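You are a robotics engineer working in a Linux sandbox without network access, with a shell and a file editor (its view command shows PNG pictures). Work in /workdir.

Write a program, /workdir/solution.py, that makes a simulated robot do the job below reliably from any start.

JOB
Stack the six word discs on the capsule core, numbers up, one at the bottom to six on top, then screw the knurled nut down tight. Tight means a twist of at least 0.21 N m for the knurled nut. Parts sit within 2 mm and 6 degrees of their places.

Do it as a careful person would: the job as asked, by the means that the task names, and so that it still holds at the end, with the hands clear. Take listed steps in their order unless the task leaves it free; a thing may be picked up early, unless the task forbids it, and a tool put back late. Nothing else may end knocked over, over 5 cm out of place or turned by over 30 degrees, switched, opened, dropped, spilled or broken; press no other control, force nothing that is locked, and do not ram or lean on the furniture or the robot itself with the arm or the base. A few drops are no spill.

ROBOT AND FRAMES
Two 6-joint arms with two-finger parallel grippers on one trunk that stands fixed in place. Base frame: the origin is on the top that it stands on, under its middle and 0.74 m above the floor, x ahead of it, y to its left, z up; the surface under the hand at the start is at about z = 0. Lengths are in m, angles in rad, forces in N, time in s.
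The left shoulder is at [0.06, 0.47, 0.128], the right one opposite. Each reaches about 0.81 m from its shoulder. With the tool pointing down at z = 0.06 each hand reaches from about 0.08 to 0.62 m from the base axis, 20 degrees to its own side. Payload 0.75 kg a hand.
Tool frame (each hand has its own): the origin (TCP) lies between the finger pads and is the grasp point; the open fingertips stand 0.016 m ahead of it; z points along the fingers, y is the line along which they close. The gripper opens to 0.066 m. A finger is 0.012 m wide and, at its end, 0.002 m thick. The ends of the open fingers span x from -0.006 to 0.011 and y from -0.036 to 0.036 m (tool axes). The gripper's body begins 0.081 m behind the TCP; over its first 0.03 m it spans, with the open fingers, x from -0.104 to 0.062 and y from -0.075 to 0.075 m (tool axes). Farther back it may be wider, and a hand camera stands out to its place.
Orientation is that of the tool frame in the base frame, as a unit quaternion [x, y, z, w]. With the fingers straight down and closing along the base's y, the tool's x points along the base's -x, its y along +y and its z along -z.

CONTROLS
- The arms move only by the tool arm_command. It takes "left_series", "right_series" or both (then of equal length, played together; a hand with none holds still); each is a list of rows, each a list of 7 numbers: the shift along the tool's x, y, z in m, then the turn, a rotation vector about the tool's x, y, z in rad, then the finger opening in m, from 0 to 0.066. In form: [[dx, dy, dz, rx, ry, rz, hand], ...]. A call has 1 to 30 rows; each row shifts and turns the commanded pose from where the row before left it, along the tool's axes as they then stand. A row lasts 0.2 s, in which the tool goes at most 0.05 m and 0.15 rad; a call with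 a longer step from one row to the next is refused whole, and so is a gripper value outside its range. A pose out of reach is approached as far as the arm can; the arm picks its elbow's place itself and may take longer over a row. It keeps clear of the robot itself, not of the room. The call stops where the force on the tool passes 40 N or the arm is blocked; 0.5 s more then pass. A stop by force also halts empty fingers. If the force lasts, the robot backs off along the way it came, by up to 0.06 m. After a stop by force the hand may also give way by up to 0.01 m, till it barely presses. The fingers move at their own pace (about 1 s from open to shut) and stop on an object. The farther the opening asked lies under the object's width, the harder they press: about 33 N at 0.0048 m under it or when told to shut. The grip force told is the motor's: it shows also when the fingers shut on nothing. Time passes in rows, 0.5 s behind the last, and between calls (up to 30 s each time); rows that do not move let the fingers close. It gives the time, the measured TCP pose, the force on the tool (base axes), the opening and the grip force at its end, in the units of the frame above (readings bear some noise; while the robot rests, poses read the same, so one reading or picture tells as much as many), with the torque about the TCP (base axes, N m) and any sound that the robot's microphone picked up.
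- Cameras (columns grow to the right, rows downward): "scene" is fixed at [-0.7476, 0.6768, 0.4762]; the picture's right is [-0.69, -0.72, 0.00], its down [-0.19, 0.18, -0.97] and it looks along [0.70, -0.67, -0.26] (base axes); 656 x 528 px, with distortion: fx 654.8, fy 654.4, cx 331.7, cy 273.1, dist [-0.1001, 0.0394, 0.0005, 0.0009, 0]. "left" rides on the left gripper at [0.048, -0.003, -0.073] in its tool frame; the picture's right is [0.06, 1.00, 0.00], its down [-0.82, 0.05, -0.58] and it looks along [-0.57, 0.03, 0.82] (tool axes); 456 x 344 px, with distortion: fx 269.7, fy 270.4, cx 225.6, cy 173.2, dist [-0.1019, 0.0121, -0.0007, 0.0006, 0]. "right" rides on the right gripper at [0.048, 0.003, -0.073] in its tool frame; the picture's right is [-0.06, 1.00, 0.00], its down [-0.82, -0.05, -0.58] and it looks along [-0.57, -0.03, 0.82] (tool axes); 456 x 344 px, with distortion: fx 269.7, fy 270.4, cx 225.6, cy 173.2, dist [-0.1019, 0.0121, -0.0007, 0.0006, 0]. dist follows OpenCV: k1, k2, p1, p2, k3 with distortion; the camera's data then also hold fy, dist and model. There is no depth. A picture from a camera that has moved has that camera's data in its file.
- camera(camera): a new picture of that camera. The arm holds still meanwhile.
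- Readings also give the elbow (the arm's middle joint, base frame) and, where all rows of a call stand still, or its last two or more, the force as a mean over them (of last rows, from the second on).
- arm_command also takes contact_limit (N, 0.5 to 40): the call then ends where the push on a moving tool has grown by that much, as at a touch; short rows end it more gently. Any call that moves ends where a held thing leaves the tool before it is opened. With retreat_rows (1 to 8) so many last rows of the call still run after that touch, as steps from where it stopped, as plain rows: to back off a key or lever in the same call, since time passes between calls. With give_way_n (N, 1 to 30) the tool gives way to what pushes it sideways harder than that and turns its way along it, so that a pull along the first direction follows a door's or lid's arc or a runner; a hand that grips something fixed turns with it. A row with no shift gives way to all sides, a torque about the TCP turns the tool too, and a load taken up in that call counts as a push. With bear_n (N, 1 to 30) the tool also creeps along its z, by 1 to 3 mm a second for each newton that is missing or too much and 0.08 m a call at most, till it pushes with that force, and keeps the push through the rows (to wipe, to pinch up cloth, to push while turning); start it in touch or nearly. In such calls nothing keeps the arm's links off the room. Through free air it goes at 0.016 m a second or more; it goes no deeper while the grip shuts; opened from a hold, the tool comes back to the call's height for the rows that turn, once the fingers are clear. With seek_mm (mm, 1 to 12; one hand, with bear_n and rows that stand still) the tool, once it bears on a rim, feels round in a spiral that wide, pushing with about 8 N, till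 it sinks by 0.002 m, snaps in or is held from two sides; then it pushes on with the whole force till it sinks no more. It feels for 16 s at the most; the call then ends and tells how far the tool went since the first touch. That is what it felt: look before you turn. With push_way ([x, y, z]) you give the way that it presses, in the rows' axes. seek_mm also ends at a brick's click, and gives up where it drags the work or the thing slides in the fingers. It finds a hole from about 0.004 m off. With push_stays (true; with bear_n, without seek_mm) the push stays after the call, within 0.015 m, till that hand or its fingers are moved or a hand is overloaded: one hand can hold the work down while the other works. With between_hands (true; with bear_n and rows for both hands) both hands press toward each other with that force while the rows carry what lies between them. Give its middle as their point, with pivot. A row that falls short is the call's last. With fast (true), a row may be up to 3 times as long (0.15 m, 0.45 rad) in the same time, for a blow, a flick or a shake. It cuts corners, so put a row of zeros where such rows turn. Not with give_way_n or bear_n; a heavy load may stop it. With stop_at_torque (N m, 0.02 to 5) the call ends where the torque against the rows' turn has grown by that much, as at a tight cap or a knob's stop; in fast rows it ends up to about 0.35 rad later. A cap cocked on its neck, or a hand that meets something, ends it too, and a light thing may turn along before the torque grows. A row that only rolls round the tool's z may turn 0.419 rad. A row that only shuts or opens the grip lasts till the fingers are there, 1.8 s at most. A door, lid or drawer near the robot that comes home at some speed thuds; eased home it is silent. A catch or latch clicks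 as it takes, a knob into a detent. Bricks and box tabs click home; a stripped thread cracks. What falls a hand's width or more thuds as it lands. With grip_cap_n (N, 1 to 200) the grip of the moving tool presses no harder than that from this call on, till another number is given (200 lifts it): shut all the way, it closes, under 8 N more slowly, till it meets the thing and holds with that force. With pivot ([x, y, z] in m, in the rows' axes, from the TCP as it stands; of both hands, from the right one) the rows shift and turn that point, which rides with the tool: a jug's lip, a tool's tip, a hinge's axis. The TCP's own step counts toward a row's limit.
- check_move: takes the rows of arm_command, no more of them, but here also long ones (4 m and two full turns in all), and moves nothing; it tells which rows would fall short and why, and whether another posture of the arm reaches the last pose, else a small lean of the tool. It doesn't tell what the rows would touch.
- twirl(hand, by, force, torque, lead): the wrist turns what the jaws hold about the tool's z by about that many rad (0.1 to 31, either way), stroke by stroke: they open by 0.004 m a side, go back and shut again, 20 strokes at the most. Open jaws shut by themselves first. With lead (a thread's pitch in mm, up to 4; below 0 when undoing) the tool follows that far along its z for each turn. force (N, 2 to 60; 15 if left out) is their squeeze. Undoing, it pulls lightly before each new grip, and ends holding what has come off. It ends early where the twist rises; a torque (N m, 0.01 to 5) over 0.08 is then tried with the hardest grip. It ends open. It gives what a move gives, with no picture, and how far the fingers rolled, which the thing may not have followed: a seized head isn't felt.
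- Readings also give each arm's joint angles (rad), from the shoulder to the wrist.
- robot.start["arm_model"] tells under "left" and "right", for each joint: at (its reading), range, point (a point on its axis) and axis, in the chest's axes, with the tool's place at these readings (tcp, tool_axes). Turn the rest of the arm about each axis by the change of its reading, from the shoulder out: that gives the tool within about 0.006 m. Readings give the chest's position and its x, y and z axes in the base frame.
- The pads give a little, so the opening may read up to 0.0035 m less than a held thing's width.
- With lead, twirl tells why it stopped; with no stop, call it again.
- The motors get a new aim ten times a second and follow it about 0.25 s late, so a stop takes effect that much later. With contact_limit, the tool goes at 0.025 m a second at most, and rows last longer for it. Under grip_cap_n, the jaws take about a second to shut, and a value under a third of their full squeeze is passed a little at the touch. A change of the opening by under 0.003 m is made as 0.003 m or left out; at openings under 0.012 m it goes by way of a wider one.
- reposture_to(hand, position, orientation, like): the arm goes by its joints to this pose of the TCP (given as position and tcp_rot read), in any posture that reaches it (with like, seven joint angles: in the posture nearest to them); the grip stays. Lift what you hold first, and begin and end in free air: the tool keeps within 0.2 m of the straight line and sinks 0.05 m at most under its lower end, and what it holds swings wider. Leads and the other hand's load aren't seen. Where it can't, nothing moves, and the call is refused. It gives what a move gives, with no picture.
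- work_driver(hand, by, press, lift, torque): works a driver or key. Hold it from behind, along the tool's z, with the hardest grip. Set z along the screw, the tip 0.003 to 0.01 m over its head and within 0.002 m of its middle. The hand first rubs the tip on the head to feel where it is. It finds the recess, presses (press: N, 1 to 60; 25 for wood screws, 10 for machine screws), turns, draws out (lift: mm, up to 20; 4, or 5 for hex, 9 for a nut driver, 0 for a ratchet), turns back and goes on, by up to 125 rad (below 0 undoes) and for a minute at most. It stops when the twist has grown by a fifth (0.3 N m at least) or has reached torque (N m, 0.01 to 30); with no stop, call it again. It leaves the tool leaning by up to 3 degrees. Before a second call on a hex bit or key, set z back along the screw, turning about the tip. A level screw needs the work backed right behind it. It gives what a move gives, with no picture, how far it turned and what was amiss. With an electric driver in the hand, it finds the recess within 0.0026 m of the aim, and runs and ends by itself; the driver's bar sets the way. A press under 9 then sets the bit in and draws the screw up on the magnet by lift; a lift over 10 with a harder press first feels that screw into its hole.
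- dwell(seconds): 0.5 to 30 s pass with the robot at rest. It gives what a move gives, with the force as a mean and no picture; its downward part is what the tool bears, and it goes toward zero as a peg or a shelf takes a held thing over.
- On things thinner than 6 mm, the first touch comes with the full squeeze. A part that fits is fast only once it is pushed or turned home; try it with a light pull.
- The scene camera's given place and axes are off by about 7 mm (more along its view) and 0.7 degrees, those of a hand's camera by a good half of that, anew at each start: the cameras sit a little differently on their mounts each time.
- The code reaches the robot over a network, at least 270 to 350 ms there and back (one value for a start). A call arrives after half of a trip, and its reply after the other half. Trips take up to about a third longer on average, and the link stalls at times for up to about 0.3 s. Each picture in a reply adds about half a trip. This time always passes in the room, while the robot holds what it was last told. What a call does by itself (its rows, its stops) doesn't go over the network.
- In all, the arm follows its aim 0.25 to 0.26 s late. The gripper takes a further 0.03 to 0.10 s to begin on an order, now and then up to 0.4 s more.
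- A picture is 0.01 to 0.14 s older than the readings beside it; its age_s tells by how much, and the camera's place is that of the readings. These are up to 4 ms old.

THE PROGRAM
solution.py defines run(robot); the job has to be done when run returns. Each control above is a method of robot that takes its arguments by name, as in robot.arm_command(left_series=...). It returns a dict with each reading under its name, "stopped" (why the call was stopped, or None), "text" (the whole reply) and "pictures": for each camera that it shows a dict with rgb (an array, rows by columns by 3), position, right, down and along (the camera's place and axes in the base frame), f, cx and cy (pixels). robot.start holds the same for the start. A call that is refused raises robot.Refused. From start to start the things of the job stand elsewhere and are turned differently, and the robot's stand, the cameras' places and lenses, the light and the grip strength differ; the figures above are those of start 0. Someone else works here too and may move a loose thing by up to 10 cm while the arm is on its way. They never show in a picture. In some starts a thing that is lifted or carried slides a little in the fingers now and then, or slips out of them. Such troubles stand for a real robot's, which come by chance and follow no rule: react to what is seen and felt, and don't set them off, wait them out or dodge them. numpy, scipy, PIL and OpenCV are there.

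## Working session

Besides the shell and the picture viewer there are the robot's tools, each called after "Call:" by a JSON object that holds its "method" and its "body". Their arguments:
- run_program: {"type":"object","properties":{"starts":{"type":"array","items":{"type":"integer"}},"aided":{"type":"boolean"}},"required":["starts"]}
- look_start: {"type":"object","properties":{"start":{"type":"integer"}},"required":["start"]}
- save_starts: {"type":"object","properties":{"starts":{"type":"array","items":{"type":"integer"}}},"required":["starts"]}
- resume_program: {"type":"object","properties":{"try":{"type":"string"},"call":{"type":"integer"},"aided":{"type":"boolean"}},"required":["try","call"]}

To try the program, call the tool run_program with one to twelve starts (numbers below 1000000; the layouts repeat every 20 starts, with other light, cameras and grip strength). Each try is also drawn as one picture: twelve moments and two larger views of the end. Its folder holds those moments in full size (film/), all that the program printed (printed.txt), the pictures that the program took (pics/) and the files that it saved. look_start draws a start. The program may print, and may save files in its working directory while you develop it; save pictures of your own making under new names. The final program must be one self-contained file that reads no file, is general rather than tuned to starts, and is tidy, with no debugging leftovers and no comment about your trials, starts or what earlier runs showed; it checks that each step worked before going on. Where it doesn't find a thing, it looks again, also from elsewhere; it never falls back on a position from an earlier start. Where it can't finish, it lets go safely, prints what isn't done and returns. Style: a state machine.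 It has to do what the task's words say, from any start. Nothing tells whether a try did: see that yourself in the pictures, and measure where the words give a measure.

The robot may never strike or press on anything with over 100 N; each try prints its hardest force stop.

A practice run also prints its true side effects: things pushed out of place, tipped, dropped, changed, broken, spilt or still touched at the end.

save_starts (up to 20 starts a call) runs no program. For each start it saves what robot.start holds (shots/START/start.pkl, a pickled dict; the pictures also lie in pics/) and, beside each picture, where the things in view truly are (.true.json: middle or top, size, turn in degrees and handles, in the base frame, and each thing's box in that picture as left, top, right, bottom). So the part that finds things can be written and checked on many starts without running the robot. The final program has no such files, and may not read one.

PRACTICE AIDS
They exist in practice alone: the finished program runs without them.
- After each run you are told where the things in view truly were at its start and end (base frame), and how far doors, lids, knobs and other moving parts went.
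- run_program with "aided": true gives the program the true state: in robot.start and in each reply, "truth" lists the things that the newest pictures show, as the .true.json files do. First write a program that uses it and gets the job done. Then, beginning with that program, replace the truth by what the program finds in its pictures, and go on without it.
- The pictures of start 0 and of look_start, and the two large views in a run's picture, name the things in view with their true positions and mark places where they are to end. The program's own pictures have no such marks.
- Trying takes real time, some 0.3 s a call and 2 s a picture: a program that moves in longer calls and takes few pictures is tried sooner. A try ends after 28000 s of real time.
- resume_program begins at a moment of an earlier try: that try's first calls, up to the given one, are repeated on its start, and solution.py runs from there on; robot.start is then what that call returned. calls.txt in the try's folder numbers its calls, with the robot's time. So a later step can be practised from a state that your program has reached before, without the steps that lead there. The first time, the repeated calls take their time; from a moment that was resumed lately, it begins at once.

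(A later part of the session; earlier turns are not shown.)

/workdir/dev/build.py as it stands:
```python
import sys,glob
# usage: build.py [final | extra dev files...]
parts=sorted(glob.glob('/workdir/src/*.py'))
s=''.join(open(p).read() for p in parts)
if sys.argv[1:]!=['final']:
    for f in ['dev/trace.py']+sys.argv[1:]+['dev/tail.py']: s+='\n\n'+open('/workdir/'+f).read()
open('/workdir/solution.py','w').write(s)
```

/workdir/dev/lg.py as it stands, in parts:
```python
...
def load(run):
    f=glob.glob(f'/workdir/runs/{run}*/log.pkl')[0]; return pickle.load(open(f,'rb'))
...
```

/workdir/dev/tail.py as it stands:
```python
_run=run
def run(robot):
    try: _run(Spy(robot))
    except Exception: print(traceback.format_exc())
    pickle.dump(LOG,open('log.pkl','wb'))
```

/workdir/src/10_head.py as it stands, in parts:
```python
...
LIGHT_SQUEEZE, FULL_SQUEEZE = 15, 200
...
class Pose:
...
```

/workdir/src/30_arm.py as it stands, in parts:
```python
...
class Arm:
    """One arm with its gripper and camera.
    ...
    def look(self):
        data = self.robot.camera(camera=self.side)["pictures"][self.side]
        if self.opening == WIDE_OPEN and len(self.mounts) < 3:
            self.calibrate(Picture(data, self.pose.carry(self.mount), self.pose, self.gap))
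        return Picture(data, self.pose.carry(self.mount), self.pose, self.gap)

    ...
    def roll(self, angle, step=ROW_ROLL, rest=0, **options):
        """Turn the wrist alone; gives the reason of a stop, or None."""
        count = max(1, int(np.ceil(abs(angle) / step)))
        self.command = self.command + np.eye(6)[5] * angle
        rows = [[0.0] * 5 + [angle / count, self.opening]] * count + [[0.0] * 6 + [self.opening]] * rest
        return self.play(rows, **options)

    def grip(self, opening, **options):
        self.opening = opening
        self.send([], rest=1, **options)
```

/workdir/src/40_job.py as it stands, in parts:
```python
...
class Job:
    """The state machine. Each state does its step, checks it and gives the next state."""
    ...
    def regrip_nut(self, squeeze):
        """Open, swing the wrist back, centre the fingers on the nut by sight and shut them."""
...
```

```bash
cd /workdir; cat src/20_vision.py
```

```text
# ---------------------------------------------------------------- pictures

class Picture:
    """A hand camera's picture, with the poses of the camera and the tool when it was taken."""

    def __init__(self, data, camera, tool, gap):
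        self.image = np.asarray(data["rgb"], np.float32)
        self.crisp = self.image - cv2.GaussianBlur(self.image, (0, 0), 3.0)
        self.focal = np.array([data["f"], data.get("fy", data["f"])], float)
        self.centre = np.array([data["cx"], data["cy"]], float)
        self.lens = np.array(data.get("dist", np.zeros(5)), float)
        self.camera, self.tool, self.gap = camera, tool, gap
        brightness = self.image.mean(axis=2)
        bright = brightness > 0.65 * np.percentile(brightness, 90)
        self.white = np.median(self.image[bright], axis=0)
        self.level = float(self.white.mean())
        self.grain = float(np.percentile(np.linalg.norm(self.crisp[bright], axis=1), 30))
        self.fingers = self.mask([])
        for side in (1, -1):
            a, b, c, d = self.project(tool.place(finger_outline(gap, side)))
            wedge = np.array([b + 900 * unit(a - b), b, c, c + 900 * unit(d - c)])
            cv2.fillConvexPoly(self.fingers, np.round(wedge).astype(np.int32), 1)
        self.fingers = cv2.dilate(self.fingers, np.ones((7, 7), np.uint8))

    def project(self, points):
        local = self.camera.local(points)
        depth = np.maximum(local[..., 2], 0.01)
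        x, y = np.clip(local[..., 0] / depth, -1.5, 1.5), np.clip(local[..., 1] / depth, -1.5, 1.5)
        k1, k2, p1, p2, k3 = self.lens
        r = x * x + y * y
        gain = 1 + r * (k1 + r * (k2 + r * k3))
        u = x * gain + 2 * p1 * x * y + p2 * (r + 2 * x * x)
        v = y * gain + p1 * (r + 2 * y * y) + 2 * p2 * x * y
        return np.stack([u, v], axis=-1) * self.focal + self.centre

    def pixel_size(self, point):
        return float(self.camera.local(point)[2] / self.focal[0])

    def sample(self, pixels, crisp=False):
        """The colours at these pixels; if crisp, less the soft shading around them."""
        grid = pixels.astype(np.float32).reshape(pixels.shape[0], -1, 2)
        values = cv2.remap(self.crisp if crisp else self.image, grid, None, cv2.INTER_LINEAR, borderMode=cv2.BORDER_REPLICATE)
        return values.reshape(pixels.shape[:-1] + (3,))

    def mask(self, solids, margin=0):
        """The pixels that these convex solids cover."""
        covered = np.zeros(self.image.shape[:2], np.uint8)
        for solid in solids:
            hull = cv2.convexHull(np.round(self.project(solid) * 16).astype(np.int32))
            cv2.fillConvexPoly(covered, hull, 1, shift=4)
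        return cv2.dilate(covered, np.ones((2 * margin + 1,) * 2, np.uint8))

    def shows(self, pixels, hidden):
        """Which of these pixels lie in the picture and outside the mask."""
        height, width = hidden.shape
        u, v = np.round(pixels[..., 0]).astype(int), np.round(pixels[..., 1]).astype(int)
        inside = (u > 2) & (u < width - 3) & (v > 2) & (v < height - 3)
        return inside & (hidden[np.clip(v, 0, height - 1), np.clip(u, 0, width - 1)] == 0)

    def outline(self, pose, solid, spacing=2.5):
        """Points on a convex solid's outline, in its own frame, with their outward normals."""
        pixels = self.project(pose.place(solid))
        first = cv2.convexHull(pixels.astype(np.float32), returnPoints=False).ravel()
        second = np.roll(first, -1)
        sides = pixels[second] - pixels[first]
        lengths = np.maximum(np.linalg.norm(sides, axis=1), 1e-6)
        ends = np.cumsum(lengths)
        along = np.linspace(0, ends[-1], int(np.clip(ends[-1] / spacing, 24, 200)), endpoint=False)
        side = np.searchsorted(ends, along, side="right")
        share = (1 - (ends[side] - along) / lengths[side])[:, None]
        normals = unit(sides[side][:, ::-1] * [1, -1])
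        return solid[first[side]] * (1 - share) + solid[second[side]] * share, normals

    def edges(self, pixels, normals, reach, polarity):
        """The offset of the edge along each normal, and its contrast.

        Polarity 1 asks for an edge that is brighter outside, -1 darker outside, 0 for any.
        """
        steps = np.arange(-reach - 1.5, reach + 1.51, 0.5)
        lines = pixels[:, None] + steps[None, :, None] * normals[:, None]
        sideways = normals[:, None, ::-1] * [1, -1]
        profile = sum(self.sample(lines + shift * sideways) for shift in (-1, 0, 1)) / 3
        change, steps = profile[:, 3:] - profile[:, :-3], (steps[3:] + steps[:-3]) / 2
        polarity = np.broadcast_to(polarity, len(pixels))[:, None]
        slope = np.where(polarity == 0, np.linalg.norm(change, axis=2) / np.sqrt(3),
                         change.mean(axis=2) * polarity)
        peaks = (slope[:, 1:-1] >= slope[:, :-2]) & (slope[:, 1:-1] >= slope[:, 2:])
        merit = np.where(peaks, slope[:, 1:-1], 0) * np.exp(-0.5 * (steps[1:-1] / reach) ** 2)
        best, rows = merit.argmax(axis=1) + 1, np.arange(len(pixels))
        before, peak, after = (slope[rows, best + k] for k in (-1, 0, 1))
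        fraction = (after - before) / np.maximum(2 * (2 * peak - before - after), 1e-6)
        contrast = np.where(merit.max(axis=1) > 0, peak, 0) / self.level
        return steps[best] + 0.5 * np.clip(fraction, -1, 1), contrast

    def plan_view(self, z, cell, hidden):
        """The picture laid out on the level z: its points, their colours and which are seen."""
        x, y, height = self.camera.position - z * UP
        span = 1.35 * height
        xs = np.arange(max(WORK_AREA[0], x - span), min(WORK_AREA[1], x + span), cell)
        ys = np.arange(max(WORK_AREA[2], y - span), min(WORK_AREA[3], y + span), cell)
        points = np.stack(np.broadcast_arrays(xs[None], ys[:, None], z), axis=-1)
        pixels = self.project(points)
        seen = self.shows(pixels, hidden) & (np.hypot(points[..., 0] - x, points[..., 1] - y) < span)
        return points, self.sample(pixels), seen


def camera_pose(data):
    return Pose(np.array(data["position"]), proper(np.array([data["right"], data["down"], data["along"]]).T))


def finger_outline(gap, side):
    return (FINGER_OUTLINE + [0, gap / 2, 0]) * [1, side, 1]


def strongest(score, least, spacing, most):
    """The row and column of the highest local peaks of a score map."""
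    peaks = (score >= cv2.dilate(score, np.ones((spacing, spacing), np.uint8))) & (score > least)
    return sorted(zip(*np.nonzero(peaks)), key=lambda cell: -score[cell])[:most]


@dataclass
class Fit:
    pose: Pose
    support: float   # the share of the visible outline that lies on an edge
    visible: float   # the share of the outline that is in view


def slide_onto_edges(picture, pose, contour, reach):
    """Shift a model across the view to where most of its outline lies on edges."""
    points, normals, polarity, _ = contour(pose)
    if len(points) < 12:
        return pose
    pixels = picture.project(pose.place(points))
    steps = np.arange(-reach, reach + 0.1, 1.5)
    shifts = np.stack(np.meshgrid(steps, steps), axis=-1).reshape(-1, 1, 2)
    change = picture.sample(pixels + shifts + 1.5 * normals) - picture.sample(pixels + shifts - 1.5 * normals)
    slope = np.where(polarity == 0, np.linalg.norm(change, axis=2) / np.sqrt(3), change.mean(axis=2) * polarity)
    best = shifts[np.tanh(slope / (0.15 * picture.level)).mean(axis=1).argmax(), 0]
    shift = picture.camera.axes[:, :2] @ best * picture.pixel_size(pose.position)
    return Pose(pose.position + shift, pose.axes)


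def fit_contour(picture, pose, contour, reaches, shift_slack, turn_slack, least_contrast):
    """Move a model until its outline lies on the picture's edges.

    contour(pose) gives the visible outline's points, normals and polarities, and its share of
    the whole. The slacks tell how far the model may plausibly be from the pose given.
    """
    guess = pose
    stiffness = 1 / np.r_[np.broadcast_to(shift_slack, 3), np.broadcast_to(turn_slack, 3)] ** 2
    for reach in reaches:
        points, normals, polarity, visible = contour(pose)
        if len(points) < 12:
            return Fit(pose, 0.0, 0.0)
        pixels = picture.project(pose.place(points))
        offsets, contrast = picture.edges(pixels, normals, reach, polarity)
        targets = pixels + offsets[:, None] * normals
        trust = np.clip(contrast / least_contrast - 0.7, 0, 1)
        for _ in range(4):
            world = pose.place(points)
            pixels = picture.project(world)
            miss = ((targets - pixels) * normals).sum(axis=1)
            slopes = np.stack([((picture.project(world + 1e-5 * axis) - pixels) * normals).sum(axis=1) / 1e-5
                               for axis in np.eye(3)], axis=1)
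            slopes = np.hstack([slopes, np.cross(world - pose.position, slopes)])
            weights = trust / (1 + (miss / (0.25 * reach)) ** 2)
            drift = np.r_[pose.position - guess.position, turn_vector(pose.axes @ guess.axes.T)]
            step = np.linalg.solve(slopes.T @ (slopes * weights[:, None]) + np.diag(stiffness),
                                   slopes.T @ (weights * miss) - stiffness * drift)
            pose = Pose(pose.position + step[:3], turn(step[3:]) @ pose.axes)
    return Fit(pose, float(np.mean((contrast > least_contrast) & (np.abs(miss) < 0.9))), visible)


# ---------------------------------------------------------------- what the pictures show

def fit_fingers(picture):
    """Where the fingertips, and so the tool, truly are in the picture."""
    def contour(pose):
        points, normals = [], []
        for side in (1, -1):
            corners = finger_outline(picture.gap, side)
            pixels = picture.project(pose.place(corners))
            for k in range(3):
                share = np.linspace(0.14, 0.86, 16)[:, None]
                points.append(corners[k] * (1 - share) + corners[k + 1] * share)
                normals.append(np.tile(unit(pixels[k + 1] - pixels[k])[::-1] * [-side, side], (16, 1)))
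        return np.vstack(points), np.vstack(normals), np.ones(96), 1.0

    fits = []
    for farther in (0.0, -0.005, 0.005, -0.01, 0.01):
        guess = Pose(picture.tool.position + farther * picture.camera.axes[:, 2], picture.tool.axes)
        guess = slide_onto_edges(picture, guess, contour, 30)
        fits.append(fit_contour(picture, guess, contour, (7, 5, 3, 2, 2), 0.01, 0.008, 0.08))
    return max(fits, key=lambda fit: fit.support)


def fit_holder(picture, pose, covers, turn_slack, search):
    """Fit the core's holder; covers are solids that may stand in front of it."""
    hidden = picture.fingers | picture.mask(covers, 4)

    def contour(pose):
        solids = [pose.place(solid) for solid in HOLDER_SOLIDS]
        body = picture.mask(solids)
        collar = picture.mask(solids[1:] + [pose.place(prism(SHAFT_RADIUS, 0, CORE_TIP, 12))], 2)
        pieces, whole = [], 0
        for solid, polarity in [(s, 1) for s in HOLDER_SOLIDS] + [(b, -1) for b in HOLDER_BOLTS]:
            points, normals = picture.outline(pose, solid)
            pixels = picture.project(pose.place(points))
            beside = np.clip(pixels + 2 * normals, 3, np.array(body.shape[::-1]) - 4)
            outer = picture.shows(beside, body if polarity > 0 else collar)
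            keep = outer & picture.shows(pixels, hidden)
            pieces.append((points[keep], normals[keep], np.full(keep.sum(), polarity)))
            whole += outer.sum()
        points, normals, polarity = (np.concatenate(column) for column in zip(*pieces))
        return points, normals, polarity, len(points) / max(whole, len(points), 1)

    pose = slide_onto_edges(picture, pose, contour, search / picture.pixel_size(pose.position))
    return fit_contour(picture, pose, contour, (7, 5, 3, 2, 2), 0.02, turn_slack, 0.05)


def find_holder(picture):
    """The best fit of the holder anywhere in the picture, or None."""
    cell = 0.002
    points, colours, seen = picture.plan_view(0.008, cell, picture.fingers)
    darkness = (np.clip((0.5 - colours.mean(axis=2) / picture.level) / 0.12, -1, 1) * seen).astype(np.float32)
    x, y = np.meshgrid(np.arange(-30, 31) * cell, np.arange(-30, 31) * cell)
    yaws, scores = np.radians(np.arange(0, 180, 12)), []
    for yaw in yaws:
        across, along = x * np.cos(yaw) + y * np.sin(yaw), y * np.cos(yaw) - x * np.sin(yaw)
        beyond = np.minimum(np.hypot(x, y) - 0.026, np.maximum(abs(across) - 0.012, abs(along) - 0.044))
        inner, outer = (beyond < -0.001) & (np.hypot(x, y) > 0.019), (beyond > 0.004) & (beyond < 0.012)
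        scores.append(cv2.filter2D(darkness, -1, inner / inner.sum() - outer / outer.sum(),
                                   borderType=cv2.BORDER_CONSTANT))
    scores, fits = np.array(scores), []
    for peak in strongest(scores.max(axis=0), 0.8, 15, 4):
        guess = upright(points[peak] * [1, 1, 0], yaws[scores[:, peak[0], peak[1]].argmax()])
        fit = fit_holder(picture, guess, [], (0.03, 0.03, 0.2), 0.01)
        fit = fit_holder(picture, fit.pose, [], (0.03, 0.03, 0.1), 0.0)
        if fit.support > 0.7 and fit.visible > 0.6 and abs(fit.pose.position[2]) < 0.04 and slant(fit.pose.axes) < 0.2:
            fits.append(fit)
    return max(fits, key=lambda fit: fit.support * fit.visible, default=None)


def part_contour(picture, part, pose, hidden):
    """The rims of a part's top face, and the lower edges of its walls where these show."""
    bevel = NUT_BEVEL if part == NUT else 0.0
    radius, height = KNURL_RADIUS if part == NUT else DISC_RADIUS, part_height(part)
    points, normals = picture.outline(pose, prism(radius, bevel - height, -bevel))
    wall = points[:, 2] < -bevel - 0.001
    pieces = [picture.outline(pose, ring(radius, -bevel)), (points[wall], normals[wall]),
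              picture.outline(pose, ring(NUT_FLAT_RADIUS if part == NUT else HOLE_RADIUS))]
    if part != NUT:
        points, normals = picture.outline(pose, ring(HOLE_RADIUS, -height))
        sight = pose.local(picture.camera.position) - points
        through = np.linalg.norm((points + sight * height / sight[:, 2:])[:, :2], axis=1) < HOLE_RADIUS
        pieces.append((points[through], normals[through]))
    points, normals = (np.concatenate(column) for column in zip(*pieces))
    keep = picture.shows(picture.project(pose.place(points)), hidden)
    return points[keep], normals[keep], np.zeros(keep.sum()), keep.mean()


def search_part(picture, part, pose, hidden, across, along, grain=0.8):
    """Try a part within these distances across and along the line of sight.

    Gives the best place at each distance from the camera, the best of them first.
    """
    points, normals, _, visible = part_contour(picture, part, pose, hidden)
    if len(points) < 12:
        return [Fit(pose, 0.0, 0.0)]
    size, sight = picture.pixel_size(pose.position), unit(pose.position - picture.camera.position)
    middle = picture.project(pose.position)
    spokes = picture.project(pose.place(points)) - middle
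    distance = np.linalg.norm(pose.position - picture.camera.position)
    step = max(grain, across / size / 12)
    steps = np.arange(-int(across / size / step), int(across / size / step) + 1) * step
    shifts, fits = np.stack(np.meshgrid(steps, steps), axis=-1).reshape(-1, 1, 2), []
    for farther in np.linspace(-along, along, 2 * int(along / distance * np.abs(spokes).max() / grain) + 3):
        pixels = middle + spokes * distance / (distance + farther) + shifts
        inner, on, outer = (picture.sample(pixels + offset * normals, True) for offset in (-1.2, 0, 1.2))
        contrast = (cv2.blur(outer - inner, (3, 1)) ** 2).sum(axis=2)
        if part == NUT:
            contrast += 2 * ((outer + inner - 2 * on) ** 2).sum(axis=2)
        score = np.tanh(np.sqrt(contrast) / (0.035 * picture.level + 6 * picture.grain)).mean(axis=1)
        shift = picture.camera.axes[:, :2] @ shifts[score.argmax(), 0] * size * (1 + farther / distance)
        fits.append(Fit(Pose(pose.position + sight * farther + shift, pose.axes), float(score.max()), visible))
    return sorted(fits, key=lambda fit: -fit.support)


def fit_part(picture, part, pose, hidden, across, along, turn_slack=0.01):
    """Fit a disc or the nut near this pose of its top face."""
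    guesses = [fit.pose for fit in search_part(picture, part, pose, hidden, across, along)[:3]]
    if part == NUT:
        size = picture.pixel_size(guesses[0].position)
        return search_part(picture, part, guesses[0], hidden, 1.6 * size, 8 * size, 0.2)[0]
    return max((fit_contour(picture, guess, lambda pose: part_contour(picture, part, pose, hidden),
                            (2, 1.5, 1.5), 0.003, turn_slack, 0.02) for guess in guesses + [pose]),
               key=lambda fit: fit.support)


def fit_held(picture, part, pose):
    """Fit a part in the fingers, where it may have slid, or swung about the line of the pinch."""
    fit = fit_part(picture, part, pose, picture.fingers, 0.003, 0.003, 0.1)
    if fit.support > CLEAR_SUPPORT:
        return fit
    swung = [fit_part(picture, part, Pose(pose.position, turn(picture.tool.axes[:, 1] * swing) @ pose.axes),
                      picture.fingers, 0.008, 0.01, 0.1) for swing in (0.0, -0.2, 0.2, -0.4, 0.4)]
    return max([fit] + swung, key=lambda fit: fit.support - 0.2 * np.linalg.norm(turn_vector(fit.pose.axes @ pose.axes.T)))


def read_face(picture, pose, hidden):
    """The colour of a round face against the table's white, and how much print it bears."""
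    pixels = picture.project(pose.place(np.vstack([ring(r) for r in np.linspace(0.0058, 0.0118, 6)])))
    seen = picture.shows(pixels, hidden).reshape(6, -1)
    if seen.mean() < 0.2:
        return np.zeros(3), 0.0
    colours = picture.sample(pixels).reshape(6, -1, 3) / picture.white
    shade = colours.mean(axis=2)
    detail = np.abs(shade - (np.roll(shade, 3, axis=1) + np.roll(shade, -3, axis=1)) / 2)
    colour = np.median(colours[seen], axis=0)
    return colour, float(np.percentile(detail[seen], 80) / max(colour.mean(), 0.05))


def stands_alone(picture, pose, hidden):
    """Whether plain ground surrounds a nut at this pose; a drawing has lines around it."""
    around = (picture.mask([pose.place(prism(0.024, -0.016, 0.002))])
              > (picture.mask([pose.place(prism(0.0155, -0.0145, 0.0))], 3) | hidden))
    detail = np.linalg.norm(cv2.GaussianBlur(picture.crisp, (0, 0), 0.7), axis=2)
    return around.sum() > 20 and np.percentile(detail[around], 75) < 0.05 * picture.level


def disc_by_colour(colour):
    """The number of the coloured disc that has this colour; None for a grey."""
    hue, saturation, _ = cv2.cvtColor(np.float32([[colour]]), cv2.COLOR_RGB2HSV)[0, 0]
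    if saturation < 0.2:
        return None
    return min(DISC_HUES, key=lambda disc: abs(wrap(np.radians(hue - DISC_HUES[disc]))))


def round_spots(picture, hidden):
    """Rough poses of whatever is round and about as wide as a disc, best first."""
    level = 0.014
    cell = float(np.clip(0.005 * (picture.camera.position[2] - level), 0.0008, 0.0014))
    points, colours, seen = picture.plan_view(level, cell, hidden)
    colours = cv2.GaussianBlur(colours / picture.level, (0, 0), 0.8)
    dx, dy = (cv2.Sobel(colours, cv2.CV_32F, *order, scale=0.125) for order in ((1, 0), (0, 1)))
    weight = (seen / ((dx * dx + dy * dy).sum(axis=2) + 0.025 ** 2)).astype(np.float32)
    cosine, sine = (dx * dx - dy * dy).sum(axis=2) * weight, (2 * dx * dy).sum(axis=2) * weight
    half = int(0.021 / cell)
    x, y = np.meshgrid(np.arange(-half, half + 1) * cell, np.arange(-half, half + 1) * cell)
    radii, scores, bearing = np.arange(0.0125, 0.0181, 0.0011), [], 2 * np.arctan2(y, x)
    for radius in radii:
        band = np.exp(-0.5 * ((np.hypot(x, y) - radius) / 0.0006) ** 2)
        scores.append(sum(cv2.filter2D(field, -1, band * wave / band.sum(), borderType=cv2.BORDER_CONSTANT)
                          for field, wave in ((cosine, np.cos(bearing)), (sine, np.sin(bearing)))))
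    return [points[peak] for peak in strongest(np.max(scores, axis=0), 0.25, int(0.016 / cell), 14)]


@dataclass
class Sighting:
    part: int
    pose: Pose
    printed: bool
    eye: np.ndarray


def identify(picture, point, hidden, across):
    """The disc or nut whose top face lies about this far across the view from a point, or None."""
    eye = picture.camera.position
    depth = 0.17 * np.linalg.norm(point - eye)
    fit = fit_part(picture, GREY_DISC, upright(point), hidden, across, depth)
    colour, marks = read_face(picture, fit.pose, hidden)
    part = disc_by_colour(colour) or (GREY_DISC if marks > LEAST_PRINT and fit.support > 0.7 else NUT)
    if part == NUT:
        fit = fit_part(picture, NUT, upright(point), hidden, max(across, 0.008), depth)
        colour, marks = read_face(picture, fit.pose, hidden)
        if fit.support < 0.7 or marks > 1.2 * LEAST_PRINT or not stands_alone(picture, fit.pose, hidden):
            return None
    underside = fit.pose.position[2] - part_height(part)
    if fit.support < LEAST_SUPPORT or fit.visible < 0.6 or colour.max() < 0.2 or not -0.02 < underside < 0.045:
        return None
    return Sighting(part, fit.pose, marks > LEAST_PRINT, eye)


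def find_parts(picture, hidden):
    """Sightings of the discs and the nut that the picture shows."""
    found = [identify(picture, point, hidden, 0.002) for point in round_spots(picture, hidden)]
    return [sighting for sighting in found if sighting]
```

```bash
cd /workdir; ls runs | tail -8; grep -n "TIGHTEN" runs/019_start5/printed.txt; awk '/== TIGHTEN/{f=1} f' runs/019_start5/printed.txt | cut -c1-200 | head -120
```

```text
018_start0
018_start13
018_start18
018_start5
019_start0
019_start13
019_start5
019_start7
540:== TIGHTEN part 7 [406] t 544.6 cpu 22
553:== TIGHTEN part 7 [416] t 557.6 cpu 22
566:== TIGHTEN part 7 [427] t 571.2 cpu 22
582:== TIGHTEN part 7 [444] t 592.4 cpu 23
599:== TIGHTEN part 7 [459] t 612.1 cpu 23
== TIGHTEN part 7 [406] t 544.6 cpu 22
   [407] grip 66 gap 65.9 force 0.1 at [ 279.9 -145.8   57.4]
   [407] settle True miss [-0.6  0.2  0. ] F [1.5 0.9 0.5]
   [408] roll q7 -2.702 lead -0.002 at [ 279.4 -145.8   57.4] F [-0.8  0.2  0.3] M [-4. -8.  5.]
   [409] holder s0.78 v0.79 [ 281.8 -147.4   -0.6] ax [0. 0.]
   [409] nut s0.94 v1.00 marks 0.063 in holder [ 0.1 -0.3 53.8]  disc [ 285 -150   38] y-72 t0 | nut [ 285 -150   47] y-124 t0 | core [ 285 -150   28] y-89 t0
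   [411] settle True miss [ 0.1 -0.7 -1.8] F [ 3.   6.  -3.1]
   [412] grip 0 gap 27.2 force 21.2 at [ 280.4 -149.    58.8]
   [413] roll q7 -2.683 lead 0.011 at [ 280.1 -148.8   58.9] F [ 4.4  5.9 -0.4] M [-16.   6.   4.]
   [414] roll q7 -2.662 lead 0.031 at [ 280.  -148.7   58.9] F [ 3.2  4.1 -0.1] M [-15.  10.  17.]
   [415] roll q7 -2.607 lead 0.016 at [ 279.5 -148.4   58.8] F [1.5 3.2 0. ] M [ 6. 13. 10.]
   [416] roll q7 -2.570 lead 0.019 at [ 279.4 -148.3   58.8] F [2.3 3.3 0. ] M [-14.  10.  14.]
   [416] twists [9.]
== TIGHTEN part 7 [416] t 557.6 cpu 22
   [417] grip 66 gap 65.9 force 0.0 at [ 279.9 -148.6   58.9]
   [417] settle True miss [ 0.5 -0.3  0.1] F [ 2.6  3.2 -2.7]
   [418] roll q7 -2.687 lead -0.007 at [ 279.9 -148.7   59. ] F [ 2.2  1.9 -2. ] M [ 5. -7.  4.]
   [419] holder s0.79 v0.80 [ 281.7 -146.8   -0.9] ax [0. 0.]
   [419] nut s0.92 v1.00 marks 0.059 in holder [ 1.5  0.6 55.8]  disc [ 285 -150   38] y-74 t0 | nut [ 285 -150   47] y-127 t0 | core [ 285 -150   28] y-91 t0
   [422] settle True miss [ 0.9 -0.   0.8] F [-1.7 -4.3  0.7]
   [423] grip 0 gap 27.0 force 21.0 at [ 283.5 -146.2   60. ]
   [424] roll q7 -2.671 lead 0.017 at [ 283.8 -146.2   60. ] F [-0.2 -1.   2.2] M [-14.   8.   6.]
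   [425] roll q7 -2.636 lead 0.021 at [ 283.8 -146.2   60. ] F [-1.6 -1.9 -0.6] M [12.  3. 14.]
   [426] roll q7 -2.595 lead 0.020 at [ 284.4 -146.1   59.8] F [-0.3 -1.8  2.6] M [-13.  11.  23.]
   [427] roll q7 -2.545 lead 0.010 at [ 284.9 -146.3   59.8] F [ 0.7 -0.3  0.2] M [ 1. 11.  5.]
   [427] twists [9. 9.]
== TIGHTEN part 7 [427] t 571.2 cpu 22
   [428] grip 66 gap 65.7 force 0.0 at [ 284.6 -146.    59.8]
   [428] settle True miss [-0.3  0.3  0. ] F [ 0.4 -0.2  1. ]
   [429] roll q7 -2.700 lead 0.000 at [ 284.1 -145.7   59.8] F [-0.6 -0.9  0.5] M [-4.  4. -1.]
   [430] holder s0.83 v0.81 [ 281.2 -146.6   -1. ] ax [0. 0.]
   [430] nut s0.93 v1.00 marks 0.048 in holder [ 0.8  0.3 55.5]  disc [ 285 -150   38] y-76 t0 | nut [ 285 -150   47] y-128 t0 | core [ 285 -150   28] y-92 t0
   [436] settle True miss [-0.4  0.3  2. ] F [-2.  -1.5 -3.4]
   [437] grip 0 gap 27.0 force 20.7 at [ 282.3 -146.8   62.7]
   [438] roll q7 -2.683 lead 0.028 at [ 282.3 -146.7   62.8] F [-1.7 -3.4 -0.6] M [14. -6. 19.]
   [439] roll q7 -2.645 lead 0.030 at [ 282.4 -146.7   62.9] F [ 0.  -0.3  0.1] M [ 3.  1. 18.]
   [440] roll q7 -2.601 lead 0.026 at [ 282.5 -146.6   63. ] F [-1.  -3.5  0. ] M [10. -4. 20.]
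   [441] roll q7 -2.559 lead 0.024 at [ 282.6 -146.6   63.1] F [-0.2 -0.8  0.4] M [ 1.  4. 19.]
   [442] roll q7 -2.519 lead 0.023 at [ 282.8 -146.5   63.2] F [-2.5 -3.1 -0.2] M [11. -3.  8.]
   [443] roll q7 -2.471 lead 0.016 at [ 282.9 -146.5   63.5] F [ 0.3 -2.2  0.5] M [ 2.  2. 10.]
   [444] roll q7 -2.430 lead 0.015 at [ 283.2 -146.5   63.7] F [ 0.1 -2.   1.3] M [ 4. -1. 10.]
   [444] twists [ 9.  9. 14.]
== TIGHTEN part 7 [444] t 592.4 cpu 23
   [445] grip 66 gap 65.9 force 0.0 at [ 283.2 -146.3   63.9]
   [445] settle True miss [0.  0.2 0.2] F [-1.  -1.8 -2.1]
   [446] roll q7 -2.696 lead 0.002 at [ 283.4 -146.3   64.1] F [-0.5 -1.8 -2.2] M [ 5. -7. -1.]
   [447] holder s0.85 v0.82 [ 281.7 -147.    -0.8] ax [0. 0.]
   [447] nut s0.94 v1.00 marks 0.050 in holder [ 1.9  1.2 56.8]  disc [ 285 -150   38] y-75 t0 | nut [ 285 -150   47] y-128 t0 | core [ 285 -150   28] y-91 t0
   [450] settle True miss [-0.4  0.1 -1.1] F [2.3 2.3 1.8]
   [451] grip 0 gap 27.0 force 21.0 at [ 282.4 -146.8   57.8]
   [452] roll q7 -2.671 lead 0.019 at [ 282.3 -146.9   57.8] F [ 0.9 -0.3  0.7] M [31. -6. 10.]
   [453] roll q7 -2.646 lead 0.034 at [ 282.4 -147.    57.7] F [1.7 1.2 1.5] M [ 2. -1. 22.]
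   [454] roll q7 -2.606 lead 0.034 at [ 282.4 -147.1   57.6] F [ 2.4  1.4 -0.6] M [ 10. -10.  21.]
   [455] roll q7 -2.563 lead 0.031 at [ 282.3 -147.3   57.6] F [ 2.   0.  -1.1] M [ 5. -8. 22.]
   [456] roll q7 -2.516 lead 0.025 at [ 282.4 -147.3   57.5] F [ 2.1  0.8 -0.6] M [ 16. -10.  18.]
   [457] roll q7 -2.465 lead 0.013 at [ 282.2 -147.2   57.3] F [3.7 3.3 3.3] M [-16.  12.  14.]
   [458] roll q7 -2.430 lead 0.018 at [ 282.1 -147.3   57.3] F [2.9 1.4 2.7] M [-16.  14.  15.]
   [459] roll q7 -2.393 lead 0.021 at [ 282.  -147.3   57.3] F [ 1.  -3.1 -0.2] M [ 14. -17.  13.]
   [459] twists [ 9.  9. 14. 17.]
== TIGHTEN part 7 [459] t 612.1 cpu 23
   [460] grip 66 gap 65.9 force 0.1 at [ 281.3 -146.8   57.5]
   [460] settle True miss [-0.7  0.5  0.2] F [1.7 2.8 1.2]
   [461] roll q7 -2.700 lead 0.001 at [ 280.7 -146.4   57.4] F [ 0.2 -1.3  1. ] M [  8. -11.   4.]
   [462] holder s0.81 v0.81 [ 282.3 -147.    -0.8] ax [0. 0.]
   [462] nut s0.91 v1.00 marks 0.057 in holder [ 0.1 -0.4 53.5]  disc [ 285 -150   38] y-76 t0 | nut [ 285 -150   47] y-130 t0 | core [ 285 -150   28] y-92 t0
   [466] settle True miss [-0.4 -1.1  0.7] F [-2.3 -0.7 -3.2]
   [467] grip 0 gap 26.9 force 20.8 at [ 280.9 -148.3   61.5]
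   [468] roll q7 -2.695 lead 0.028 at [ 280.9 -148.2   61.7] F [-2.1 -1.3 -0.9] M [ 3. -8. 23.]
   [469] roll q7 -2.667 lead 0.040 at [ 280.9 -148.1   61.8] F [-0.9 -1.1  0.9] M [-3. -6. 25.]
   [470] roll q7 -2.617 lead 0.030 at [ 280.9 -148.    61.9] F [-1.9 -0.7 -0.3] M [ 0. -5. 27.]
   [471] roll q7 -2.577 lead 0.029 at [ 280.9 -147.8   62. ] F [-1.8 -0.7  0.5] M [ 0. -2. 21.]
   [472] roll q7 -2.536 lead 0.029 at [ 281.4 -147.5   62.1] F [-1.1 -0.2  0.3] M [-13.   7.  21.]
   [473] roll q7 -2.491 lead 0.024 at [ 281.4 -147.4   62.1] F [-0.7 -1.5  0.5] M [ 2. -3. 18.]
   [474] roll q7 -2.444 lead 0.017 at [ 281.4 -147.4   62.2] F [-0.4  1.5 -0.8] M [-2. 13. 12.]
   [475] grip 66 gap 65.9 force 0.0 at [ 282.8 -148.3   62.4]
   [475] twists [ 9.  9. 14. 17. 20.]
== INSPECT part 7 [475] t 632.7 cpu 23
   [476] r -> [ 282.3 -177.   110. ] err [-0.6 -1.  -1.8] [-0.2  0.2 -0.7] F [5.  6.1 0.2] gap 65.9
   [478] r -> [ 282.3 -147.   140. ] err [ 1.   0.6 -0.6] [-0.2  0.1  0.2] F [-3.3 -6.8 -2.5] gap 65.9
   [479] holder s0.97 v0.98 [ 280.7 -145.6   -0.9] ax [-0.5 -0. ] tilt [-1.6 -0.4  0. ]
   [479] holder s0.97 v0.69 [ 279.6 -145.6   -1.1] ax [0. 0.]
   [479] nut s0.98 v1.00 marks 0.048 in holder [ 0.5 -1.7 58.3]  disc [ 285 -150   38] y-76 t0 | nut [ 285 -150   47] y-131 t0 | core [ 285 -150   28] y-92 t0
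   [479] inspected s0.98 v1.00 top [ 0.5 -1.7 58.3] 0.04823969677090645
== FINISH part 7 [479] t 640.8 cpu 24
   [480] grip 66 gap 65.9 force 0.1 at [ 283.4 -146.1  139.6]
   [481] r -> [ 240. -380.  220.] err [-1.1 -0.5 -2.2] [ 0.7 -0.2  0.2] F [4.1 2.  2.6] gap 65.9
Not done: screwing the knurled nut down tight
```

```bash
cd /workdir; awk '/== TIGHTEN/{f=1} f' runs/019_start0/printed.txt | cut -c1-220 | head -130
```

```text
== TIGHTEN part 7 [350] t 533.4 cpu 26
   [351] grip 66 gap 65.8 force 0.0 at [ 180.7 -144.    59.8]
   [351] settle True miss [ 0.1  0.2 -0.1] F [1.3 1.7 0.7]
   [352] roll q7 -2.695 lead -0.003 at [ 180.7 -144.    59.8] F [ 0.8  3.  -0.2] M [-22.   7.  -2.]
   [353] holder s0.74 v0.78 [ 180.9 -143.7    0.6] ax [-0. -0.]
   [353] nut s0.86 v1.00 marks 0.042 in holder [ 0.4 -0.1 54.3]  disc [ 185 -150   38] y-109 t0 | nut [ 185 -150   47] y158 t0 | core [ 185 -150   28] y-89 t0
   [353] settle True miss [ 0.1  0.5 -1.3] F [ 0.8  3.  -0.2]
   [354] grip 0 gap 26.9 force 33.0 at [ 180.3 -143.9   59.8]
   [355] roll q7 -2.660 lead 0.002 at [ 180.3 -144.    59.8] F [0.7 2.1 0.7] M [-17.  11.  -5.]
   [356] roll q7 -2.639 lead 0.021 at [ 180.4 -144.    59.8] F [-0.2  0.7  1.7] M [-11.  18.  11.]
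   [357] roll q7 -2.607 lead 0.029 at [ 180.4 -144.    59.8] F [1.6 1.2 1.3] M [-8. 14. 14.]
   [358] roll q7 -2.575 lead 0.037 at [ 180.4 -144.    59.8] F [-0.5 -2.2  0. ] M [25. -6. 28.]
   [359] roll q7 -2.530 lead 0.032 at [ 180.4 -144.    59.8] F [1.5 0.9 0.8] M [-10.  18.  23.]
   [360] roll q7 -2.491 lead 0.033 at [ 180.4 -144.    59.8] F [0.4 0.9 1.3] M [-4. 16. 30.]
   [361] roll q7 -2.459 lead 0.041 at [ 180.4 -144.    59.8] F [-0.7 -1.8  0. ] M [32. -3. 31.]
   [362] roll q7 -2.420 lead 0.042 at [ 180.4 -144.    59.8] F [0.2 0.8 1. ] M [-8. 16. 32.]
   [363] roll q7 -2.382 lead 0.044 at [ 180.1 -144.2   59.8] F [-1.  -3.  -0.4] M [29. -2. 37.]
   [364] roll q7 -2.332 lead 0.034 at [ 180.1 -144.1   59.8] F [ 1.   0.5 -0.4] M [-5. 12. 32.]
   [365] roll q7 -2.295 lead 0.037 at [ 180.6 -144.    59.8] F [0.9 1.8 2.5] M [-18.   2.  35.]
   [366] roll q7 -2.247 lead 0.029 at [ 180.1 -144.2   59.8] F [-2.1 -2.6 -0.3] M [24. -4. 27.]
   [367] roll q7 -2.209 lead 0.031 at [ 180.1 -144.2   59.8] F [-0.2  1.8  0.1] M [-10.  15.  25.]
   [368] roll q7 -2.173 lead 0.035 at [ 180.3 -144.1   59.7] F [0.7 2.  3.2] M [-22.   5.  30.]
   [369] roll q7 -2.122 lead 0.024 at [ 180.5 -144.1   59.7] F [-0.4 -2.4 -0.2] M [ 22. -13.  25.]
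   [369] twists [30.]
== TIGHTEN part 7 [369] t 560.8 cpu 26
   [370] grip 66 gap 65.8 force 0.1 at [ 180.2 -144.2   59.5]
   [370] settle True miss [-0.3 -0.1 -0.2] F [1.  1.1 1.9]
   [371] roll q7 -2.694 lead -0.003 at [ 180.  -144.    59.5] F [ 0.5 -0.4  0.5] M [-5. -1.  2.]
   [372] holder s0.73 v0.77 [ 181.  -144.2    0.5] ax [-0. -0.]
   [372] nut s0.87 v1.00 marks 0.043 in holder [ 0.5  0.9 55.1]  disc [ 185 -150   38] y-114 t0 | nut [ 185 -150   47] y140 t0 | core [ 185 -150   28] y-92 t0
   [372] settle True miss [-0.8 -0.  -1.5] F [ 0.5 -0.4  0.5]
   [373] grip 0 gap 26.9 force 33.2 at [ 181.  -144.2   59.5]
   [374] roll q7 -2.685 lead 0.029 at [ 180.9 -144.3   59.5] F [ 0.4 -0.3 -0.3] M [15. -6. 21.]
   [375] roll q7 -2.626 lead 0.010 at [ 181.  -144.2   59.5] F [1.8 1.9 1.4] M [-13.  11.   9.]
   [376] roll q7 -2.607 lead 0.030 at [ 181.  -144.2   59.5] F [ 0.3 -1.8  0. ] M [25. -3. 20.]
   [377] roll q7 -2.568 lead 0.032 at [ 180.7 -144.3   59.5] F [2.2 2.4 1.2] M [-16.  17.  25.]
   [378] roll q7 -2.546 lead 0.050 at [ 180.5 -144.5   59.5] F [-1.  -2.1 -0.3] M [21. -3. 42.]
   [379] roll q7 -2.501 lead 0.044 at [ 180.3 -144.2   59.4] F [1.4 1.  1.1] M [-11.  16.  42.]
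   [380] roll q7 -2.475 lead 0.059 at [ 180.4 -144.2   59.4] F [-0.2 -2.3 -0.5] M [13. -7. 54.]
   [381] grip 66 gap 66.1 force 0.0 at [ 180.5 -144.2   59.4]
   [381] twists [30. 41.]
== INSPECT part 7 [381] t 577.6 cpu 27
   [382] r -> [ 181.  -174.2  110. ] err [-0.1 -0.9 -0.8] [-0.2  0.4  0.1] F [ 2.3  5.6 -0.3] gap 66.1
   [384] r -> [ 181.  -144.2  140. ] err [ 0.7 -1.3 -1.5] [-0.6 -0.3  0.3] F [-2.1 -5.6 -2.9] gap 66.1
   [385] holder s0.96 v1.00 [ 181.9 -144.2    0.5] ax [-0.1  0.5] tilt [-0.3  0.7  0. ]
   [385] holder s0.95 v0.69 [ 181.6 -142.9    0.1] ax [-0. -0.]
   [385] nut s0.92 v1.00 marks 0.034 in holder [-0.3 -3.3 62. ]  disc [ 185 -150   38] y-113 t0 | nut [ 185 -150   47] y138 t0 | core [ 185 -150   28] y-92 t0
   [386] r -> [ 181.2 -146.2   60.6] err [0.5 1.4 1.9] [ 0.6 -0.5 -0.2] F [-0.4  0.4  3.5] gap 66.1
   [386] inspected s0.92 v1.00 top [-0.3 -3.3 62. ] 0.03442864865064621
== RUN_DOWN part 7 [386] t 590.5 cpu 27
   [387] grip 66 gap 66.1 force 0.1 at [ 181.6 -145.    62.3]
   [387] settle True miss [-0.1 -0.2 -0.2] F [0.6 1.3 2. ]
   [388] roll q7 -2.697 lead -0.008 at [ 182.2 -145.1   60.6] F [-0.5  0.8  1.3] M [-5.  8. -2.]
   [389] holder s0.72 v0.78 [ 180.9 -143.4    0.3] ax [-0. -0.]
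   [389] nut s0.84 v1.00 marks 0.037 in holder [ 1.2  0.9 56.5]  disc [ 185 -150   38] y-113 t0 | nut [ 185 -150   47] y138 t0 | core [ 185 -150   28] y-92 t0
   [392] settle True miss [-0.3 -0.1 -0.5] F [-2.  -5.2 -0.8]
   [393] grip 0 gap 27.4 force 13.0 at [ 182.  -143.    60.6]
   !![394] arm_command: stopped in row 3 (right hand): the torque grew by the amount asked; the commanded pose is now the measured one {'time': 601.9}
   [394] roll q7 -2.446 lead 0.000 at [ 185.3 -142.4   61.2] F [2.  1.7 0.6] M [ -4.   8. -16.]
== TIGHTEN part 7 [394] t 601.9 cpu 27
   [395] grip 66 gap 65.8 force 0.1 at [ 184.  -142.    61.1]
   [395] settle True miss [-1.3  0.4 -0.1] F [1.9 1.4 0.9]
   [396] roll q7 -2.697 lead 0.014 at [ 183.  -142.6   61. ] F [-0.3 -0.7 -0.7] M [ 18. -11.   4.]
   [397] holder s0.75 v0.78 [ 180.8 -143.1    0.2] ax [-0. -0.]
   [397] nut s0.86 v1.00 marks 0.038 in holder [ 0.9  0.2 55.4]  disc [ 185 -150   38] y-110 t0 | nut [ 185 -150   47] y141 t0 | core [ 185 -150   28] y-89 t0
   [399] settle True miss [-0.2 -0.5 -1.1] F [1.7 5.5 0.6]
   [400] grip 0 gap 26.9 force 33.7 at [ 180.5 -144.4   59.5]
   [401] roll q7 -2.662 lead 0.027 at [ 180.3 -144.4   59.5] F [2.3 5.6 0.6] M [-8.  7. -1.]
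   [402] roll q7 -2.638 lead 0.043 at [ 180.4 -144.5   59.5] F [ 2.8  4.6 -0.8] M [-11.  12.  13.]
   [403] roll q7 -2.595 lead 0.040 at [ 180.3 -144.4   59.4] F [3.  4.3 0.5] M [-2. 11. 13.]
   [404] roll q7 -2.561 lead 0.045 at [ 180.2 -144.4   59.4] F [1.4 2.  0.5] M [-5. 13. 20.]
   [405] roll q7 -2.527 lead 0.051 at [ 180.1 -144.4   59.4] F [ 1.1  2.6 -0.7] M [-3. 13. 29.]
   [406] roll q7 -2.497 lead 0.062 at [ 180.1 -144.3   59.4] F [ 3.   3.3 -0.7] M [ 5. 13. 36.]
   [407] roll q7 -2.467 lead 0.071 at [ 180.2 -144.2   59.4] F [ 2.2  3.6 -0.4] M [-2. 15. 46.]
   [408] roll q7 -2.424 lead 0.068 at [ 180.5 -143.9   59.5] F [ 3.1  5.8 -0.5] M [-10.  20.  48.]
   !![409] arm_command: None {'time': 622.8, 'right hand out of reach, approached as far as the arm can': "row 1 (row 1: the arm can't take that pose from this posture; short by 0.0 m and 0.052 rad)"}
TIGHTEN, the knurled nut: a pose is out of the right arm's reach
== RECOVER part 7 [409] t 622.8 cpu 27
   [410] grip 66 gap 65.5 force 0.0 at [ 180.5 -144.    59.4]
== INSPECT part 7 [410] t 623.8 cpu 27
   [411] r -> [ 180.8 -173.1  110. ] err [-2.1 -1.6 -0.2] [-0.1  0.3 -0.6] F [ 1.8  6.4 -0.3] gap 65.5
   [412] holder s0.70 v1.00 [ 180.5 -142.5    0.7] ax [ 0.3 -0.9] tilt [-1.2  0.4  0. ]
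   [412] holder s0.96 v0.68 [ 181.1 -144.2    0.1] ax [-0.  0.]
   [412] nut s0.81 v1.00 marks 0.031 in holder [-0.2 -2.  55.8]  disc [ 185 -150   38] y-114 t0 | nut [ 185 -150   47] y136 t0 | core [ 185 -150   28] y-92 t0
   [412] inspected s0.81 v1.00 top [-0.2 -2.  55.8] 0.03121458925306797
== FINISH part 7 [412] t 630.2 cpu 28
   [413] grip 66 gap 65.5 force 0.0 at [ 178.6 -174.9  109.7]
   [414] r -> [ 240. -380.  220.] err [-0.4 -1.5 -1.5] [0.1 0.1 0.6] F [-0.5 -0.1 -4. ] gap 65.5
Done: six discs are stacked and the nut has taken a twist of about 0.41 N m.
```

```bash
cd /workdir; ls dev; grep -l "resume\|start.pkl" dev/*.py; ls runs/019_start5; sed -n 400,412p runs/019_start5/calls.txt | cut -c1-250; python -c "
import pickle
s=pickle.load(open('shots/5/start.pkl','rb')); print(s.keys()); print(s['text'][:3000])"
```

```text
a1.py
a2.py
a3.py
a4.py
a5.py
a6.py
a7.py
base.py
build.py
c1.py
c2.py
c3.py
c4.py
c5.py
c6.py
c7.py
ed.py
h2.py
h3.py
hold4.pkl
k1.py
k2.py
k3.py
k4.py
k5.py
k6.py
kin.py
lay.py
lg.py
lib.py
m.png
m2.png
mont.py
n1.py
n2.py
n3.py
p1.py
p2.py
p3.py
p4.py
p5.py
p6.py
p7.py
p8.py
p9.py
pnp4.pkl
q1.py
q2.py
q3.py
q4.py
rows.pkl
sc0.png
sc12.png
sc16.png
sc4.png
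sc8.png
shots.py
t1.py
t2.py
t3.py
t4.py
tail.py
trace.py
v1.py
v2.py
vis.py
dev/a4.py
dev/c7.py
dev/lay.py
dev/shots.py
dev/t1.py
calls.txt
film
film.png
log.pkl
pics
printed.txt
solution.py
400 535.6 s arm_command
401 536.5 s arm_command
402 537.5 s arm_command
403 538.6 s arm_command
404 539.7 s arm_command
405 542.1 s arm_command
406 544.6 s arm_command
407 546.0 s arm_command
408 547.6 s arm_command
409 547.9 s camera
410 549.3 s arm_command
411 550.4 s arm_command
412 551.9 s arm_command
dict_keys(['stopped', 'text', 'time', 'left_position', 'left_tcp_rot', 'left_contact_force', 'left_moment', 'left_finger_gap', 'left_grasp_force', 'left_joint angles', 'left_elbow', 'right_position', 'right_tcp_rot', 'right_contact_force', 'right_moment', 'right_finger_gap', 'right_grasp_force', 'right_joint angles', 'right_elbow', 'chest position', 'chest axes', 'pictures', 'arm_model'])
time: 0.0
left_position: [0.2872, 0.0213, 0.2195]
left_tcp_rot: [0.003, 1.0, 0.009, -0.004]
left_contact_force: [0.9, -0.4, 0.0]
left_moment: [0.02, 0.02, -0.02]
left_finger_gap: 0.0659
left_grasp_force: 0.1
left_joint angles: [1.101, 0.59, 0.0, 0.728, 0.0, 1.843, 1.096]
left_elbow: [0.158, 0.2772, 0.344]
right_position: [0.2903, -0.3007, 0.3102]
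right_tcp_rot: [-0.002, 1.0, -0.004, -0.006]
right_contact_force: [1.1, -1.1, 0.7]
right_moment: [-0.01, -0.04, 0.02]
right_finger_gap: 0.0659
right_grasp_force: 0.0
right_joint angles: [0.634, -0.201, 0.0, 1.515, 0.002, 1.843, 0.63]
right_elbow: [0.0591, -0.471, 0.434]
chest position: [0.0001, -0.0, 0.1282]
chest axes: [[1.0, 0.0, 0.0], [0.0, 1.0, 0.0], [0.0, 0.0, 1.0]]
```

```bash
cd /workdir; cat > dev/mkres.py <<'EOF'
# usage: mkres.py RUN CALL  -> dev/res.py with the state needed to resume
import sys,pickle,numpy as np
run,call=sys.argv[1],int(sys.argv[2])
L=pickle.load(open(f'/workdir/runs/{run}/log.pkl','rb'))
st=L[0][1]
hold=[x for x in L if x[0]=='state' and x[3]<=call and x[4]][-1]
looks={s:[x for x in L if x[0]=='look' and x[1]==s and x[-1]<=call] for s in('left','right')}
out=f"MODEL={st['arm_model']!r}\nHOLDER=({hold[4][0].tolist()},{hold[4][1].tolist()})\nPART={hold[2]}\nMOUNT={{}}\n"
for s,l in looks.items():
    (cp,ca),(tp,ta)=l[-1][3]
    out+=f"MOUNT['{s}']=({((cp-tp)@ta).tolist()},{(ta.T@ca).tolist()})\n"
out+='''
def resumed(robot,side='right'):
    robot.start=dict(robot.start); robot.start.setdefault('arm_model',MODEL); robot.start.setdefault('chest position',[0,0,.128])
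    j=Job(robot); j.arms=[Arm(robot,s) for s in('left','right')]
    for a in j.arms: a.mount=Pose(*map(np.array,MOUNT[a.side])); a.mounts=[a.mount.position]*3
    j.arm=j.arms[side=='right']; j.holder=Pose(*map(np.array,HOLDER)); j.part=PART
    return j
def rel():
    T={t['name']:t for t in TRUTH['now'] or []}
    return 'nut-core %s core %s'%(T['knurled nut']['yaw']-T['capsule core']['yaw'],T['capsule core']['yaw']) if 'knurled nut' in T and 'capsule core' in T else str(list(T))
'''
open('/workdir/dev/res.py','w').write(out)
EOF
python dev/mkres.py 019_start5 406
cat > dev/p10.py <<'EOF'
def run(robot):
    j=resumed(robot); a=j.arm
    print([t for t in TRUTH['now'] or [] if t['name'] in('knurled nut','capsule core')])
    for rep in range(2):
        j.regrip_nut(FULL_SQUEEZE)
        for k in range(32):
            a.roll(0.04,rest=2)
            if k%4==3: a.look(); print('     ',rel())
    a.grip(0.066); a.look(); print(rel())
EOF
python dev/build.py dev/res.py dev/p10.py
```

```text
(no output)
```

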